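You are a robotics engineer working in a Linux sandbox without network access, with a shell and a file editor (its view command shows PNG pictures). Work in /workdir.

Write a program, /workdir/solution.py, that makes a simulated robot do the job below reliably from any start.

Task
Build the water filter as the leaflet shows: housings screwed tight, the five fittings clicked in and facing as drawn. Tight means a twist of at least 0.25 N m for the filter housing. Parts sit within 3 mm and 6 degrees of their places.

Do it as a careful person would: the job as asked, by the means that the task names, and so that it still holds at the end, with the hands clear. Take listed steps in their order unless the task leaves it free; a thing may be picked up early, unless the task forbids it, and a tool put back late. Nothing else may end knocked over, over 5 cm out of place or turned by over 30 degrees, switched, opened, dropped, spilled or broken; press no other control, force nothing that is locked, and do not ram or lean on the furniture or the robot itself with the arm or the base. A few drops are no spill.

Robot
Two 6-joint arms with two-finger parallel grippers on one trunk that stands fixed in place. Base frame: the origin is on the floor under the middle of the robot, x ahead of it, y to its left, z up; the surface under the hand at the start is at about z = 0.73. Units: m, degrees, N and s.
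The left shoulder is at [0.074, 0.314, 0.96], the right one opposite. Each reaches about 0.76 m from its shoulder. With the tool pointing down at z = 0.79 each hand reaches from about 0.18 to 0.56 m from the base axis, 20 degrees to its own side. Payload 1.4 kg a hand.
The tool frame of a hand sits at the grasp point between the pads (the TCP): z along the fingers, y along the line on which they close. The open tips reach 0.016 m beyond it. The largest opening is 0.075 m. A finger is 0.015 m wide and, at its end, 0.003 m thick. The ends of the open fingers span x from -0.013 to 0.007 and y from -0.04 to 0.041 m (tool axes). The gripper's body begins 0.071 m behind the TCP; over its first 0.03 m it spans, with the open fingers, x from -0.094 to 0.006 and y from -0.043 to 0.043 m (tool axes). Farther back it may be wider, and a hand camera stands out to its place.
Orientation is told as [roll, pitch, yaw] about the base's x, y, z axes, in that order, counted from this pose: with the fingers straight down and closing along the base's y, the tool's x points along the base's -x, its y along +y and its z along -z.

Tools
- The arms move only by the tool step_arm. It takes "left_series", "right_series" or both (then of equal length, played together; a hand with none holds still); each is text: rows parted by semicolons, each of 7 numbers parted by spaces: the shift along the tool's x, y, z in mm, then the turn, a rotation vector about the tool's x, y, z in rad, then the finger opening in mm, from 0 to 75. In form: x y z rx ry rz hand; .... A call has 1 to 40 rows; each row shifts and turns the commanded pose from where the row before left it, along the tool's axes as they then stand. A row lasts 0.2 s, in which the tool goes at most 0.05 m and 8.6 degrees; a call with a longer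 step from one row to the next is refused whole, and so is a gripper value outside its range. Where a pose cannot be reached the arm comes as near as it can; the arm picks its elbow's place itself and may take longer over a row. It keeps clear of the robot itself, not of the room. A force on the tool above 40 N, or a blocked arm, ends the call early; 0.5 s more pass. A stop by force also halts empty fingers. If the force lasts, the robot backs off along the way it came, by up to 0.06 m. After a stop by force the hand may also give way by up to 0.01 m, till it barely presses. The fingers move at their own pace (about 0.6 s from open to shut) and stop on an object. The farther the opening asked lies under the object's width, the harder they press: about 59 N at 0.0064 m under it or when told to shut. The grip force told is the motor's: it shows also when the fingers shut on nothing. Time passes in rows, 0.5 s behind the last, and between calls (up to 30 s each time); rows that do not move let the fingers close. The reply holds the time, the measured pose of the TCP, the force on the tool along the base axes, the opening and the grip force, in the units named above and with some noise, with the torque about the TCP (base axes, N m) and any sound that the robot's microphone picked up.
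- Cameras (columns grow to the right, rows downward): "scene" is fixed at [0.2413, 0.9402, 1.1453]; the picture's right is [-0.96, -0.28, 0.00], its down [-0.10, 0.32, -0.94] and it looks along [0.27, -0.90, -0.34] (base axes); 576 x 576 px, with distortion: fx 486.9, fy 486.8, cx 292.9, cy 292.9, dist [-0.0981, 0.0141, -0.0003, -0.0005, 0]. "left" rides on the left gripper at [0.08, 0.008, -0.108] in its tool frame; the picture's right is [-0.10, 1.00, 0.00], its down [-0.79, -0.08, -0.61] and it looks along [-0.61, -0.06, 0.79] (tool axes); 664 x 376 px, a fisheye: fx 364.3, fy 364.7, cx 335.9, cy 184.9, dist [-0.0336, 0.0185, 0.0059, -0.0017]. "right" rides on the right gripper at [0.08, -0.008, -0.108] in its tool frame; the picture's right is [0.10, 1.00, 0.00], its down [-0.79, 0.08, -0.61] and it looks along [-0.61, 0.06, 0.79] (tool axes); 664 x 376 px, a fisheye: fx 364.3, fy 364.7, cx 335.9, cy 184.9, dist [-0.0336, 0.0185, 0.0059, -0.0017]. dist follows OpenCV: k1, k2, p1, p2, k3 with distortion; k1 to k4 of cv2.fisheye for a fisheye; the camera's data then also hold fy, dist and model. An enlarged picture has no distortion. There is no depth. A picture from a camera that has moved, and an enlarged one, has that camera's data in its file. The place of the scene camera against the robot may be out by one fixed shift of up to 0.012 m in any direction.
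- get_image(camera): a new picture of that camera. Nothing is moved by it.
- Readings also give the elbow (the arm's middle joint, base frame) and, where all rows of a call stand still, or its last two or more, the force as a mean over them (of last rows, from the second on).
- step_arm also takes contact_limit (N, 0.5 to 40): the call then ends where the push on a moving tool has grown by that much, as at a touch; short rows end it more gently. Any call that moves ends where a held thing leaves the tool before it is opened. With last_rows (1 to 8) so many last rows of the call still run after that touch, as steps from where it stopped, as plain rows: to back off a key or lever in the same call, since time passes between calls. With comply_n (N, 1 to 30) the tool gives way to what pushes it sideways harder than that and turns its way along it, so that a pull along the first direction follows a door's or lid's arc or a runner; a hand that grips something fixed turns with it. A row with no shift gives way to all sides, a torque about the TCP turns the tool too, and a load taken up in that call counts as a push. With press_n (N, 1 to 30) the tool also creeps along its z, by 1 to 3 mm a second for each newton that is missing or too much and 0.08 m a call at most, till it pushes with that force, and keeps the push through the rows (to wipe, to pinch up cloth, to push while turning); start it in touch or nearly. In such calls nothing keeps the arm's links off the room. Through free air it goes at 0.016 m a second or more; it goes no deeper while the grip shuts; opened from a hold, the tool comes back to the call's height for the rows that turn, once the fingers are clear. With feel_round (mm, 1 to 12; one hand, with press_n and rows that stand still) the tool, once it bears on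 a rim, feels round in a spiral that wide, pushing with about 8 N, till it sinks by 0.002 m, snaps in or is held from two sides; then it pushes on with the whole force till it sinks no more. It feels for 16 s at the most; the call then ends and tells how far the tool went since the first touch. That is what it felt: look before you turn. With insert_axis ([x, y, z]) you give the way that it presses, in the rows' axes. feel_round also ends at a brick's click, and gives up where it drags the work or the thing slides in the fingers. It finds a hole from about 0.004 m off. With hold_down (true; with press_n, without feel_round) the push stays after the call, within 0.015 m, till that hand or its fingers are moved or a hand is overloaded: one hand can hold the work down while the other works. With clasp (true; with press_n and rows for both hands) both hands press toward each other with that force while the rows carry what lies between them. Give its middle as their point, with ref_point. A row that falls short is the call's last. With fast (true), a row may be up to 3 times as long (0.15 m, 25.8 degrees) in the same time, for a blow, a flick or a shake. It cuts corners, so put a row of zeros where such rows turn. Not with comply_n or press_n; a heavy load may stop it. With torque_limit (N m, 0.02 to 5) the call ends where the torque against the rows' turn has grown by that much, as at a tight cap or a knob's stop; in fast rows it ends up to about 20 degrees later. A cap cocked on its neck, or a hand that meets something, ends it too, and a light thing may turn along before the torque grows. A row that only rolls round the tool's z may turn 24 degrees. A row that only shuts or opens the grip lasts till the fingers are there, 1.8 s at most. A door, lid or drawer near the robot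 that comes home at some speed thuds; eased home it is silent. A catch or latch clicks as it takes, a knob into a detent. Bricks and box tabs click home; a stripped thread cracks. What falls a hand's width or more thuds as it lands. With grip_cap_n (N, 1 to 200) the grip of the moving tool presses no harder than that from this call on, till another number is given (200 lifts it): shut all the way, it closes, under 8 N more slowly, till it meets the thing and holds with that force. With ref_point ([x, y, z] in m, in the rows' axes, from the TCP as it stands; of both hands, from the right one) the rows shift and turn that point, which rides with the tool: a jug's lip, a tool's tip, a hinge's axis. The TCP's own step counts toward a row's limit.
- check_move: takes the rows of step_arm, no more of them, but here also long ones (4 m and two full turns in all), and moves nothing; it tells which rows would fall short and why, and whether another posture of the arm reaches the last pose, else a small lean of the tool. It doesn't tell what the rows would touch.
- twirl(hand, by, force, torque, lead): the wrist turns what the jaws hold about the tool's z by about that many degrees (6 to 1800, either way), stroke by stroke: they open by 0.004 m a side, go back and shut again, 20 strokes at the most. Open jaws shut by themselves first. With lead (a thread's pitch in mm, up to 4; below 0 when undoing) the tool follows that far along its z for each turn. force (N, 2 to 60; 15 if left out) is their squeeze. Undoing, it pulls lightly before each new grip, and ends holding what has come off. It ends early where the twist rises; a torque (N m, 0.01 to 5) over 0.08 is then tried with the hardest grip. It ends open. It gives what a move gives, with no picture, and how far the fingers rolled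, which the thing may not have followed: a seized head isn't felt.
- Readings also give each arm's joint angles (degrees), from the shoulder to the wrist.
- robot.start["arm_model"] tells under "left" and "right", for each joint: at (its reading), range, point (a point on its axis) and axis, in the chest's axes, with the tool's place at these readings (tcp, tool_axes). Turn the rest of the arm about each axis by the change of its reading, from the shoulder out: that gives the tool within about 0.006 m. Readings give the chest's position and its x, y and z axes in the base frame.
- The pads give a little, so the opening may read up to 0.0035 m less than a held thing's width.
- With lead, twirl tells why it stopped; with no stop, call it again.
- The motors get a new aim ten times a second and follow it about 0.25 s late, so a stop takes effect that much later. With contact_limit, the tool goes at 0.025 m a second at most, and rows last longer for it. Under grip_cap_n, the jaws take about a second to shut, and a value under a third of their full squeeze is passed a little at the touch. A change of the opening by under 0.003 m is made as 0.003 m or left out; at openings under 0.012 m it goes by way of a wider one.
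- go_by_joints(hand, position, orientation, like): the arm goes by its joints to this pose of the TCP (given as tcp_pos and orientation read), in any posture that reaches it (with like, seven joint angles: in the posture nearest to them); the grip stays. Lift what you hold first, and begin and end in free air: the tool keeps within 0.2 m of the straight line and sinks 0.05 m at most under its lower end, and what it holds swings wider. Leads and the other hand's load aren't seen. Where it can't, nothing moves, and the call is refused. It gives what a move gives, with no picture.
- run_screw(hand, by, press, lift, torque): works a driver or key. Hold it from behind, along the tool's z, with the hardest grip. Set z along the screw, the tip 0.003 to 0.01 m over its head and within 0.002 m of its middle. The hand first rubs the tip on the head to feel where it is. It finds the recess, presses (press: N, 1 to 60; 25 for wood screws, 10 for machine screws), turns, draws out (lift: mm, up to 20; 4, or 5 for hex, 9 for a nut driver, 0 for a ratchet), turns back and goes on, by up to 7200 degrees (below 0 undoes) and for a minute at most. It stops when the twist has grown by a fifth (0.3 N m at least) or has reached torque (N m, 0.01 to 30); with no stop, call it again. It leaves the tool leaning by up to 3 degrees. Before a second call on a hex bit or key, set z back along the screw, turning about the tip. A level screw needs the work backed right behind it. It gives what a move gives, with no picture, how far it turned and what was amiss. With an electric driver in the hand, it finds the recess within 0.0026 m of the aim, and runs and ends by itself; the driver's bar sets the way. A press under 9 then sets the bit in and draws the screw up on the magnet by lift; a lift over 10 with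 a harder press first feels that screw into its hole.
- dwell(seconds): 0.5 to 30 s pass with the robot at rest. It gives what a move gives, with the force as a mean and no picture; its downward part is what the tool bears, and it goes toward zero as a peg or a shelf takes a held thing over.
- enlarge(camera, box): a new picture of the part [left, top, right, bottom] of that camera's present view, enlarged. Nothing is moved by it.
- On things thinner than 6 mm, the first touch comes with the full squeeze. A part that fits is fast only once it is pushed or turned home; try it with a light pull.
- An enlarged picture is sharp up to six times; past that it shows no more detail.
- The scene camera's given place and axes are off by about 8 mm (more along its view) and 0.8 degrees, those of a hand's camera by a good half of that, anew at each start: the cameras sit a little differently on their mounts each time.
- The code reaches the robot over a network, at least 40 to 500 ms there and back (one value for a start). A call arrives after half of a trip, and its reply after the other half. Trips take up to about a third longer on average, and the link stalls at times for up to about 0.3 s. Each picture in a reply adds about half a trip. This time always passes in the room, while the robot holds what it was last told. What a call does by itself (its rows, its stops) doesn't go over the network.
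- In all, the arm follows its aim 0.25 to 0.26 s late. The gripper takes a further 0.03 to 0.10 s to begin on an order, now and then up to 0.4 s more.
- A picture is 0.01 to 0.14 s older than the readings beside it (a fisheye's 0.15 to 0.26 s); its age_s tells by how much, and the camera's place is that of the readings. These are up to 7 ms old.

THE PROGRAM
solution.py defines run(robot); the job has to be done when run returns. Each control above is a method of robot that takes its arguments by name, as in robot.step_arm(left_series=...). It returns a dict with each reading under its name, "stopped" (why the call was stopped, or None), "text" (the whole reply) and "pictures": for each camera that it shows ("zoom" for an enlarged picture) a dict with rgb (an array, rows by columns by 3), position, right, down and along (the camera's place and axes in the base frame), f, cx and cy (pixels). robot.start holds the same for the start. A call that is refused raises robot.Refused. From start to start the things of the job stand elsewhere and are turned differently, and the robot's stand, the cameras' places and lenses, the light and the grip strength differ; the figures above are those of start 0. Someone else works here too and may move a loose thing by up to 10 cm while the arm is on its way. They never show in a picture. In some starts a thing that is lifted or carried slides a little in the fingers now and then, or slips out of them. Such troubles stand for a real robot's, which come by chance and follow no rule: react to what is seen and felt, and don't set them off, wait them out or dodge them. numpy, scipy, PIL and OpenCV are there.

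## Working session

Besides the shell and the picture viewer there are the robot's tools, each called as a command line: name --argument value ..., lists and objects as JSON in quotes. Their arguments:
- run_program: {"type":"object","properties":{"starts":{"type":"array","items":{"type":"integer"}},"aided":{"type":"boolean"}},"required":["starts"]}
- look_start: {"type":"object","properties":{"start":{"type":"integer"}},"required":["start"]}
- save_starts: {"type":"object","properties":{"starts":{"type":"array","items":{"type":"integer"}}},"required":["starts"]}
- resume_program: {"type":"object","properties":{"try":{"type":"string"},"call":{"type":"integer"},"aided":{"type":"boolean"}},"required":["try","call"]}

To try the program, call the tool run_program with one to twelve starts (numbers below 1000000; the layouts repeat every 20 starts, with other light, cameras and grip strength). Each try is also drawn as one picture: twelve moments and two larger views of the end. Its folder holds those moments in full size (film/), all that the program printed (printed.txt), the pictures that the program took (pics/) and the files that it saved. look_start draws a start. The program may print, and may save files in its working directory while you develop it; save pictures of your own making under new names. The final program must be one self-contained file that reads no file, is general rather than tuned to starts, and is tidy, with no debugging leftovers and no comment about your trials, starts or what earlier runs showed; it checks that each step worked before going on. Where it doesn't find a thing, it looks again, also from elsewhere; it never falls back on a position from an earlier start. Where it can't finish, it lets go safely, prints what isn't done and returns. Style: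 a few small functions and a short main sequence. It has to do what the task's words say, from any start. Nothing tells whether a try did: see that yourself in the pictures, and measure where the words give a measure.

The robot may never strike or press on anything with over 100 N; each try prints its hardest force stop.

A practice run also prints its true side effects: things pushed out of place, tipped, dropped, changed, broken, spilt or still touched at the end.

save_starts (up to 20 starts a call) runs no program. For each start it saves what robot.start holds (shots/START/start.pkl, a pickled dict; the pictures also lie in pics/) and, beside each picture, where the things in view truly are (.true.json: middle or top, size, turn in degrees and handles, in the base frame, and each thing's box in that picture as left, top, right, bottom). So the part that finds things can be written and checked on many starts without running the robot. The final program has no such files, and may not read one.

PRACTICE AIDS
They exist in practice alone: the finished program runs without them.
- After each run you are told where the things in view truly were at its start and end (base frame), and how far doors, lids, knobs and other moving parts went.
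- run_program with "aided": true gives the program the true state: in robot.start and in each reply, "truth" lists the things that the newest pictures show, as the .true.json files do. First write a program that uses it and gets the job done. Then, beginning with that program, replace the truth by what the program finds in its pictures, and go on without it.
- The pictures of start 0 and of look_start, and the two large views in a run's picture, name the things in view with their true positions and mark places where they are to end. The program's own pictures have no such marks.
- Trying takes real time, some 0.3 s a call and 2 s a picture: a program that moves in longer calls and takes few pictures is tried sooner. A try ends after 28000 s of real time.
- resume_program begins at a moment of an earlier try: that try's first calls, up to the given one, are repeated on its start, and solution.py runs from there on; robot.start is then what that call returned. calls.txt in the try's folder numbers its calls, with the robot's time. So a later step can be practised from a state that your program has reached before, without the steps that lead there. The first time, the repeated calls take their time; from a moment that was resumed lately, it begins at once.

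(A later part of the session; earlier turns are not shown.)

```bash
cd /workdir; ls runs | tail -8; grep "^ZZ\|GAVE\|Trying\|Error" runs/044_start*/out.txt | cut -c1-260; wc -l src/*.py
```

```text
042_start3
042_start5
042_start9
043_start15
043_start2
044_start15
044_start18
044_start2
runs/044_start15/out.txt:ZZ valve 0 0 off [0.4 -0.1] [-0.3 -0.4 -0.5] [-0.7 0.2 -0.4] [-1.0 1.1 0.2]
runs/044_start15/out.txt:ZZ valve 1 0 off [1.1 0.6] [-2.2 2.3 -0.3] [-2.8 2.2 0.5] [-3.2 1.0 0.3]
runs/044_start15/out.txt:ZZ valve 2 0 off [-0.8 -0.6] [0.3 0.8 -0.0] [0.7 -0.2 -1.2] [0.6 -0.4 -1.5]
runs/044_start15/out.txt:ZZ valve 0 1 off [-0.5 1.2] [-0.1 2.2 -1.5] [0.2 2.0 -2.8] [0.6 1.7 -4.2]
runs/044_start15/out.txt:ZZ valve 1 0 off [1.7 -0.0] [-0.4 1.1 0.0] [-0.7 0.9 -0.3] [-1.0 1.2 -0.0]
runs/044_start15/out.txt:ZZ valve 2 1 off [0.6 -1.3] [1.6 0.3 -1.1] [1.7 -0.4 -1.6] [1.6 -0.3 -3.4]
runs/044_start15/out.txt:ZZ valve 0 0 off [-1.1 -0.2] [-3.1 4.0 -0.6] [-2.8 3.6 -0.4] [-3.0 2.9 -0.4]
runs/044_start15/out.txt:ZZ valve 1 1 off [-0.6 -0.9] [-1.0 0.2 -0.8] [0.0 0.2 -2.6] [0.3 0.6 -3.6]
runs/044_start15/out.txt:ZZ valve 2 1 off [-1.0 -0.8] [0.3 0.6 -1.6] [-0.5 -0.2 -4.2]
runs/044_start15/out.txt:ZZ valve 0 0 off [1.1 -0.6] [-1.4 5.6 -0.1] [-1.6 2.1 -0.2] [-1.7 2.0 -0.3]
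runs/044_start15/out.txt:ZZ valve 1 1 off [1.4 0.1] [2.3 1.3 -3.6]
runs/044_start15/out.txt:ZZ valve 2 0 off [0.1 1.7] [0.3 2.7 -0.7] [0.4 2.3 -1.2] [0.3 3.1 -1.2]
runs/044_start15/out.txt:ZZ gauge 0 1 off [-0.2 1.5] [-0.2 2.1 0.0] [-1.5 4.9 -6.1]
runs/044_start15/out.txt:ZZ gauge 1 1 off [0.4 0.4] [-0.0 3.9 -5.5]
runs/044_start15/out.txt:ZZ gauge 2 1 off [-0.1 -0.5] [-0.5 3.4 -2.0] [-0.7 3.0 -5.0]
runs/044_start15/out.txt:ZZ gauge 0 0 off [0.2 -0.4] [-0.6 1.1 -1.9] [-0.9 1.3 -1.7] [-0.2 1.2 -2.0]
runs/044_start15/out.txt:ZZ gauge 1 1 off [-0.1 -1.9] [-0.3 0.0 -2.8] [-0.8 -0.3 -7.2]
runs/044_start15/out.txt:ZZ gauge 2 1 off [1.0 0.2] [0.7 2.4 -2.1] [0.4 1.9 -5.1]
runs/044_start15/out.txt:ZZ gauge 0 0 off [0.5 0.9] [0.7 3.6 -2.3] [0.7 3.7 -2.3] [-0.5 3.1 -1.5]
runs/044_start15/out.txt:ZZ gauge 1 0 off [0.8 0.5] [0.1 2.9 -1.4] [-0.7 2.7 -1.0] [-1.4 3.0 -0.8]
runs/044_start15/out.txt:ZZ gauge 2 1 off [0.5 -1.5] [0.3 0.9 -3.8]
runs/044_start15/out.txt:ZZ gauge 0 1 off [-0.2 0.8] [-0.1 2.0 -3.1]
runs/044_start15/out.txt:ZZ gauge 1 0 off [1.4 0.1] [-2.6 11.3 -0.2] [-2.9 3.9 -0.6] [-4.4 7.1 -0.6]
runs/044_start15/out.txt:ZZ gauge 2 1 off [-1.5 0.5] [-1.1 2.3 -3.4]
runs/044_start15/out.txt:ZZ elbow 0 1 off [-1.5 0.2] [-1.2 1.6 -0.2] [-1.6 0.7 -5.0]
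runs/044_start15/out.txt:ZZ elbow 1 1 off [-1.5 -0.5] [-1.8 0.2 -2.2] [-1.9 -0.1 -6.0]
runs/044_start15/out.txt:ZZ elbow 2 1 off [-0.2 0.1] [-1.6 0.9 -1.0] [-0.9 0.6 -4.7]
runs/044_start15/out.txt:ZZ elbow 0 1 off [1.3 0.7] [0.7 2.4 -2.2] [0.2 2.5 -5.8]
runs/044_start15/out.txt:ZZ elbow 1 1 off [0.9 1.2] [-0.0 3.2 -5.2]
runs/044_start15/out.txt:ZZ elbow 2 1 off [-0.4 -1.3] [-1.1 0.3 -3.7]
runs/044_start15/out.txt:ZZ elbow 0 1 off [-1.4 0.3] [-1.8 0.4 -7.1]
runs/044_start15/out.txt:ZZ elbow 1 1 off [0.8 0.3] [0.1 1.1 -1.2] [0.0 1.2 -4.2]
runs/044_start15/out.txt:ZZ elbow 2 1 off [1.6 0.3] [0.7 0.9 -3.7]
runs/044_start15/out.txt:ZZ elbow 0 1 off [-0.5 0.6] [-0.7 0.0 -8.2]
runs/044_start15/out.txt:ZZ elbow 1 1 off [0.3 -0.1] [-0.2 -0.2 -2.3] [-0.4 -0.1 -5.4]
runs/044_start15/out.txt:ZZ elbow 2 1 off [0.5 1.0] [-0.6 0.8 -5.8]
runs/044_start15/out.txt:ZZ tap 0 1 off [-0.2 0.5] [-0.2 1.2 -2.1] [-0.3 1.2 -2.7] [-0.7 1.0 -3.1]
runs/044_start15/out.txt:ZZ tap 1 0 off [-0.6 -0.7] [-1.1 -0.4 -0.9] [-1.0 -0.4 -1.5] [-0.9 -0.5 -1.9]
runs/044_start15/out.txt:ZZ tap 2 1 off [-0.6 1.5] [-0.4 1.8 -1.6] [-1.4 1.4 -3.1]
runs/044_start15/out.txt:ZZ tap 0 1 off [-1.5 0.2] [-0.9 -0.1 -2.9] [-0.8 0.2 -3.0]
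runs/044_start15/out.txt:ZZ tap 1 0 off [0.4 0.8] [-1.6 1.5 0.2] [-1.1 0.6 0.1] [-2.2 1.8 0.3]
runs/044_start15/out.txt:ZZ tap 2 0 off [-0.4 -0.9] [0.1 0.7 -0.4] [0.1 -0.1 -0.6] [-0.7 -0.4 0.0]
runs/044_start15/out.txt:ZZ tap 0 0 off [0.4 -0.2] [-0.6 -0.1 0.2] [-0.6 -0.5 -0.3] [-1.0 -0.2 0.0]
runs/044_start15/out.txt:ZZ tap 1 0 off [-0.5 1.0] [-0.4 0.4 -1.1] [-0.3 0.6 -1.4] [-1.1 0.9 -0.3]
runs/044_start15/out.txt:ZZ tap 2 0 off [0.5 -0.3] [-0.4 -0.9 0.2] [0.0 -0.5 -0.0] [-0.0 -0.7 -0.1]
runs/044_start15/out.txt:ZZ tap 0 0 off [-0.7 0.8] [-0.5 0.7 -0.8] [-0.6 0.3 -1.1] [-0.7 0.6 -0.4]
runs/044_start15/out.txt:ZZ tap 1 0 off [0.1 1.6] [-0.2 0.7 -0.9] [-0.3 1.1 -0.7] [-0.6 0.8 -0.5]
runs/044_start15/out.txt:ZZ tap 2 0 off [-0.5 -1.2] [-0.0 1.5 0.4] [-0.6 -1.6 -0.2] [-1.3 2.4 0.5]
runs/044_start15/out.txt:GAVE UP the tap does not go in
runs/044_start18/out.txt:ZZ valve 0 0 off [0.2 -1.6] [-1.5 -0.9 0.0] [-1.4 -0.8 0.0] [-2.1 -0.9 -0.4]
runs/044_start18/out.txt:ZZ valve 1 1 off [1.1 -0.6] [1.8 0.1 -1.8] [2.0 -0.3 -2.1] [1.6 -0.4 -4.7]
runs/044_start18/out.txt:ZZ valve 2 0 off [0.8 0.8] [-1.1 3.9 0.2] [-2.0 1.2 0.6] [-1.9 1.0 0.5]
runs/044_start18/out.txt:ZZ valve 0 1 off [0.8 -0.9] [1.1 -0.4 -4.0]
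runs/044_start18/out.txt:ZZ valve 1 0 off [1.3 -0.3] [-1.1 5.2 0.9] [-1.7 0.8 0.4] [-1.9 0.9 0.5]
runs/044_start18/out.txt:ZZ valve 2 0 off [1.8 0.3] [1.9 1.2 -0.9] [1.7 0.9 -1.2] [2.0 0.5 -2.5]
runs/044_start18/out.txt:ZZ valve 0 1 off [-0.7 0.8] [-1.1 0.1 -0.6] [-0.5 -0.2 -3.3]
runs/044_start18/out.txt:ZZ valve 1 1 off [-1.8 -0.1] [1.9 3.1 0.8] [-0.9 -0.7 -1.5] [-1.6 -1.4 -5.7]
runs/044_start18/out.txt:ZZ valve 2 1 off [-0.2 1.1] [0.1 -0.3 -2.8] [0.1 -0.3 -4.4]
runs/044_start18/out.txt:ZZ valve 0 0 off [-0.0 -0.6] [1.2 2.7 1.2] [-0.7 0.3 -0.1] [0.5 -0.3 -2.8]
runs/044_start18/out.txt:ZZ valve 1 0 off [0.5 0.1] [-0.4 -2.0 1.1] [-0.4 -1.5 1.0] [-1.2 0.7 0.7]
runs/044_start18/out.txt:ZZ valve 2 1 off [1.1 0.0] [0.8 -0.1 -0.1] [1.6 -0.1 -2.6] [1.4 -0.5 -3.3]
runs/044_start18/out.txt:ZZ gauge 0 1 off [-1.1 -0.7] [-3.8 -0.3 -3.1]
runs/044_start18/out.txt:ZZ gauge 1 0 off [0.8 0.0] [-2.6 1.0 -2.1] [-2.3 0.6 -2.6] [-2.4 1.0 -2.1]
runs/044_start18/out.txt:ZZ gauge 2 0 off [-0.4 -0.7] [-3.4 0.1 -1.8] [-3.6 -0.3 -2.2] [-3.3 -0.3 -2.3]
runs/044_start18/out.txt:ZZ gauge 0 1 off [-0.8 -0.2] [-3.1 1.0 -2.6] [-2.6 0.6 -3.6]
runs/044_start18/out.txt:ZZ gauge 1 0 off [0.2 0.7] [-2.2 1.2 -2.3] [-1.9 0.8 -2.7] [-2.1 1.1 -2.4]
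runs/044_start18/out.txt:ZZ gauge 2 0 off [0.6 1.3] [-0.9 2.9 -1.2] [-1.2 1.5 -2.5] [-2.2 2.0 -2.1]
runs/044_start18/out.txt:ZZ gauge 0 0 off [1.2 1.3] [-2.3 3.0 -1.6] [-2.1 6.3 -1.5] [-3.7 2.8 -1.4]
runs/044_start18/out.txt:ZZ gauge 1 1 off [-0.0 0.2] [-1.6 3.9 -2.6] [-1.5 3.5 -2.9] [-1.4 3.8 -3.3]
runs/044_start18/out.txt:ZZ gauge 2 0 off [1.3 0.8] [-1.0 4.5 -2.2] [-0.6 4.1 -2.7] [-0.4 3.6 -2.7]
runs/044_start18/out.txt:ZZ gauge 0 0 off [0.2 -0.2] [-2.9 2.3 -2.0] [-2.0 1.7 -2.3] [-1.9 1.7 -2.4]
runs/044_start18/out.txt:ZZ gauge 1 1 off [-0.2 1.3] [-1.6 3.2 -3.2]
runs/044_start18/out.txt:ZZ gauge 2 0 off [1.0 -0.8] [-1.3 1.4 -2.1] [-0.7 1.2 -2.2] [-0.7 1.2 -2.3]
runs/044_start18/out.txt:ZZ elbow 0 1 off [-0.1 2.0] [-0.1 1.5 -4.4]
runs/044_start18/out.txt:ZZ elbow 1 1 off [-1.2 0.9] [-1.5 1.0 -7.1]
runs/044_start18/out.txt:ZZ elbow 2 1 off [-0.8 0.2] [2.4 1.5 1.0] [-1.4 0.6 -5.3]
runs/044_start18/out.txt:ZZ elbow 0 1 off [-0.1 -0.9] [-0.5 -1.6 -1.4] [-0.3 -1.1 -5.5]
runs/044_start18/out.txt:ZZ elbow 1 1 off [-0.2 1.7] [-0.9 1.5 -7.8]
runs/044_start18/out.txt:ZZ elbow 2 1 off [-0.9 -0.2] [-1.4 0.3 -5.9]
runs/044_start18/out.txt:ZZ elbow 0 1 off [-1.2 -0.1] [-1.3 1.5 -4.6]
runs/044_start18/out.txt:ZZ elbow 1 1 off [0.0 -0.8] [0.3 0.5 -4.3]
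runs/044_start18/out.txt:ZZ elbow 2 1 off [0.2 -0.4] [0.4 0.9 -2.1] [0.3 0.6 -4.5]
runs/044_start18/out.txt:ZZ elbow 0 1 off [-0.1 0.2] [-0.3 1.6 -5.9]
runs/044_start18/out.txt:ZZ elbow 1 1 off [1.2 0.7] [0.3 2.3 -0.3] [0.7 2.3 -4.4]
runs/044_start18/out.txt:ZZ elbow 2 1 off [0.8 -0.2] [0.4 1.0 -1.4] [0.5 1.0 -5.2]
runs/044_start18/out.txt:ZZ tap 0 0 off [-0.1 -1.3] [-1.8 -1.1 -0.5] [-1.6 -1.0 -1.6] [-1.7 -1.3 -2.7]
runs/044_start18/out.txt:ZZ tap 1 1 off [1.1 1.0] [-1.0 0.7 -3.1]
runs/044_start18/out.txt:ZZ tap 2 1 off [-0.1 0.7] [-1.5 1.6 -0.6] [-1.6 0.8 -2.7] [-1.7 0.6 -3.5]
runs/044_start18/out.txt:ZZ tap 0 1 off [-0.3 -1.5] [-0.8 0.3 -1.6] [-0.8 0.0 -3.1]
runs/044_start18/out.txt:ZZ tap 1 1 off [0.8 -0.5] [0.4 1.1 -1.3] [0.0 0.8 -2.4] [-0.3 0.7 -3.8]
runs/044_start18/out.txt:ZZ tap 2 1 off [-0.2 0.4] [-1.1 1.6 -1.7] [-1.1 1.1 -3.0] [-1.3 1.1 -4.7]
runs/044_start18/out.txt:ZZ tap 0 1 off [-0.2 2.0] [-1.1 1.7 -3.0] [-0.7 2.1 -2.6] [-0.7 1.7 -4.1]
runs/044_start18/out.txt:ZZ tap 1 1 off [-0.8 0.1] [-1.4 0.5 -2.6] [-1.5 0.2 -2.7] [-2.0 0.0 -4.3]
runs/044_start18/out.txt:ZZ tap 2 1 off [1.3 0.1] [0.4 0.2 -1.5] [0.3 0.0 -2.5] [0.4 0.2 -3.1]
runs/044_start18/out.txt:ZZ tap 0 0 off [1.5 0.2] [0.4 -0.1 -0.2] [0.1 -0.9 -0.6] [0.4 -1.2 -0.7]
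runs/044_start18/out.txt:ZZ tap 1 1 off [-0.1 0.1] [-0.7 0.0 -0.7] [-1.0 -0.9 -2.5] [-1.0 -0.9 -3.8]
runs/044_start18/out.txt:ZZ tap 2 1 off [-1.0 0.2] [-1.7 -0.5 -1.8] [-2.0 -0.8 -2.4] [-1.9 -0.7 -3.0]
runs/044_start2/out.txt:ZZ valve 0 1 off [-1.4 -0.7] [-0.8 1.3 -3.7]
runs/044_start2/out.txt:ZZ valve 1 0 off [0.7 0.3] [-1.0 3.0 0.4] [-1.6 3.0 0.6] [-2.4 2.7 0.4]
runs/044_start2/out.txt:ZZ valve 2 1 off [-0.9 -0.1] [-0.5 1.8 -1.7] [-0.4 1.6 -3.6]
runs/044_start2/out.txt:ZZ valve 0 0 off [-0.3 0.6] [-2.1 0.7 -0.5] [-2.2 0.5 -0.5] [-2.9 0.9 -0.7]
runs/044_start2/out.txt:ZZ valve 1 0 off [0.0 1.7] [-1.6 0.7 0.1] [-1.9 0.6 0.1] [-2.0 1.5 -0.3]
runs/044_start2/out.txt:ZZ valve 2 0 off [0.7 0.0] [2.0 -0.9 -1.3] [1.8 -1.1 -1.6] [0.9 -1.2 -1.7]
runs/044_start2/out.txt:ZZ valve 0 1 off [-0.3 -0.7] [0.2 0.6 -2.3] [-0.2 0.5 -4.6]
runs/044_start2/out.txt:ZZ valve 1 0 off [0.7 -0.5] [-1.6 1.3 0.2] [-1.8 0.7 0.1] [-1.8 0.5 0.2]
runs/044_start2/out.txt:ZZ valve 2 1 off [-1.6 0.3] [-0.3 1.9 -0.4] [-1.4 0.9 -3.4]
runs/044_start2/out.txt:ZZ valve 0 0 off [1.4 -0.0] [-0.8 0.5 0.3] [-1.0 0.6 0.5] [-1.3 0.8 0.6]
runs/044_start2/out.txt:ZZ valve 1 1 off [1.3 0.4] [1.2 1.1 -3.8]
runs/044_start2/out.txt:ZZ valve 2 1 off [-1.1 -0.6] [-1.3 0.1 -3.2]
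runs/044_start2/out.txt:ZZ gauge 0 1 off [1.3 0.9] [0.6 1.2 -1.7] [0.6 1.1 -5.3]
runs/044_start2/out.txt:ZZ gauge 1 1 off [0.5 -1.3] [-0.4 -0.3 -1.3] [-0.3 -0.7 -3.3]
runs/044_start2/out.txt:ZZ gauge 2 1 off [-0.7 -1.3] [1.9 5.0 -0.2] [-0.9 -0.4 -4.7]
runs/044_start2/out.txt:ZZ gauge 0 1 off [0.9 -1.2] [0.4 -0.4 -4.1]
runs/044_start2/out.txt:ZZ gauge 1 1 off [-1.9 -0.1] [1.0 1.2 0.4] [-2.3 0.6 -5.6]
runs/044_start2/out.txt:ZZ gauge 2 0 off [1.2 -0.5] [0.4 0.3 -1.4] [0.4 0.6 -1.3] [-0.5 0.1 -0.5]
runs/044_start2/out.txt:ZZ gauge 0 1 off [1.6 -0.3] [1.1 -0.3 -4.0]
runs/044_start2/out.txt:ZZ gauge 1 1 off [-0.5 -0.0] [-1.1 0.0 -6.7]
runs/044_start2/out.txt:ZZ gauge 2 1 off [-0.9 1.2] [-0.8 1.3 -4.9]
runs/044_start2/out.txt:ZZ gauge 0 1 off [0.6 0.3] [0.2 0.8 -3.2]
runs/044_start2/out.txt:ZZ gauge 1 1 off [-1.5 0.1] [-2.0 0.8 -3.7]
runs/044_start2/out.txt:ZZ gauge 2 1 off [-0.3 0.7] [-0.8 0.9 -3.5]
runs/044_start2/out.txt:GAVE UP the elbow is not where it was
runs/044_start2/out.txt:ZZ tap 0 0 off [1.1 -0.3] [1.7 0.3 -1.7] [1.8 0.1 -2.0] [2.0 -0.2 -1.5]
runs/044_start2/out.txt:ZZ tap 1 0 off [1.2 -0.5] [0.2 2.6 -0.0] [1.0 -1.3 -0.8] [0.6 -1.1 -0.5]
runs/044_start2/out.txt:ZZ tap 2 0 off [1.5 0.4] [1.4 1.9 -0.0] [1.1 -0.3 -0.1] [1.3 -0.6 -0.7]
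runs/044_start2/out.txt:ZZ tap 0 1 off [-1.4 0.3] [-0.2 0.9 -0.7] [-0.1 0.2 -1.7] [-0.7 -0.3 -4.0]
runs/044_start2/out.txt:ZZ tap 1 0 off [1.2 0.6] [1.3 0.9 -0.5] [1.2 -0.2 -1.1] [0.2 -0.0 -0.3]
runs/044_start2/out.txt:ZZ tap 2 1 off [-1.2 -0.6] [-0.5 -1.2 -1.6] [-0.2 -1.1 -3.1]
runs/044_start2/out.txt:ZZ tap 0 1 off [-1.1 1.0] [-0.0 -0.2 -3.0] [-0.2 -0.2 -4.3]
runs/044_start2/out.txt:ZZ tap 1 0 off [0.2 -1.5] [1.2 -1.1 -0.9] [1.0 -1.6 -1.1] [0.9 -2.3 -1.4]
runs/044_start2/out.txt:ZZ tap 2 0 off [1.1 -0.1] [1.6 -0.2 -0.6] [1.4 -0.9 -1.0] [1.8 -0.8 -1.5]
runs/044_start2/out.txt:ZZ tap 0 0 off [0.3 -1.1] [0.7 -2.0 -1.2] [1.4 -1.1 -1.0] [0.4 -2.4 -1.3]
runs/044_start2/out.txt:ZZ tap 1 0 off [0.9 0.6] [1.4 -0.3 -1.1] [1.8 -0.7 -1.8] [1.2 -0.4 -1.4]
runs/044_start2/out.txt:ZZ tap 2 0 off [-0.3 -0.1] [1.0 4.2 0.1] [0.5 -0.0 -0.7] [-0.3 -1.6 -1.3]
runs/044_start2/out.txt:Trying again: the tap does not click in.
runs/044_start2/out.txt:Trying again: the tap is not where it was.
runs/044_start2/out.txt:GAVE UP not found: tap
  338 src/s1.py
  283 src/s2.py
  135 src/s3.py
  192 src/s4.py
  107 src/s5.py
  173 src/s6.py
  301 src/s7.py
 1529 total
```

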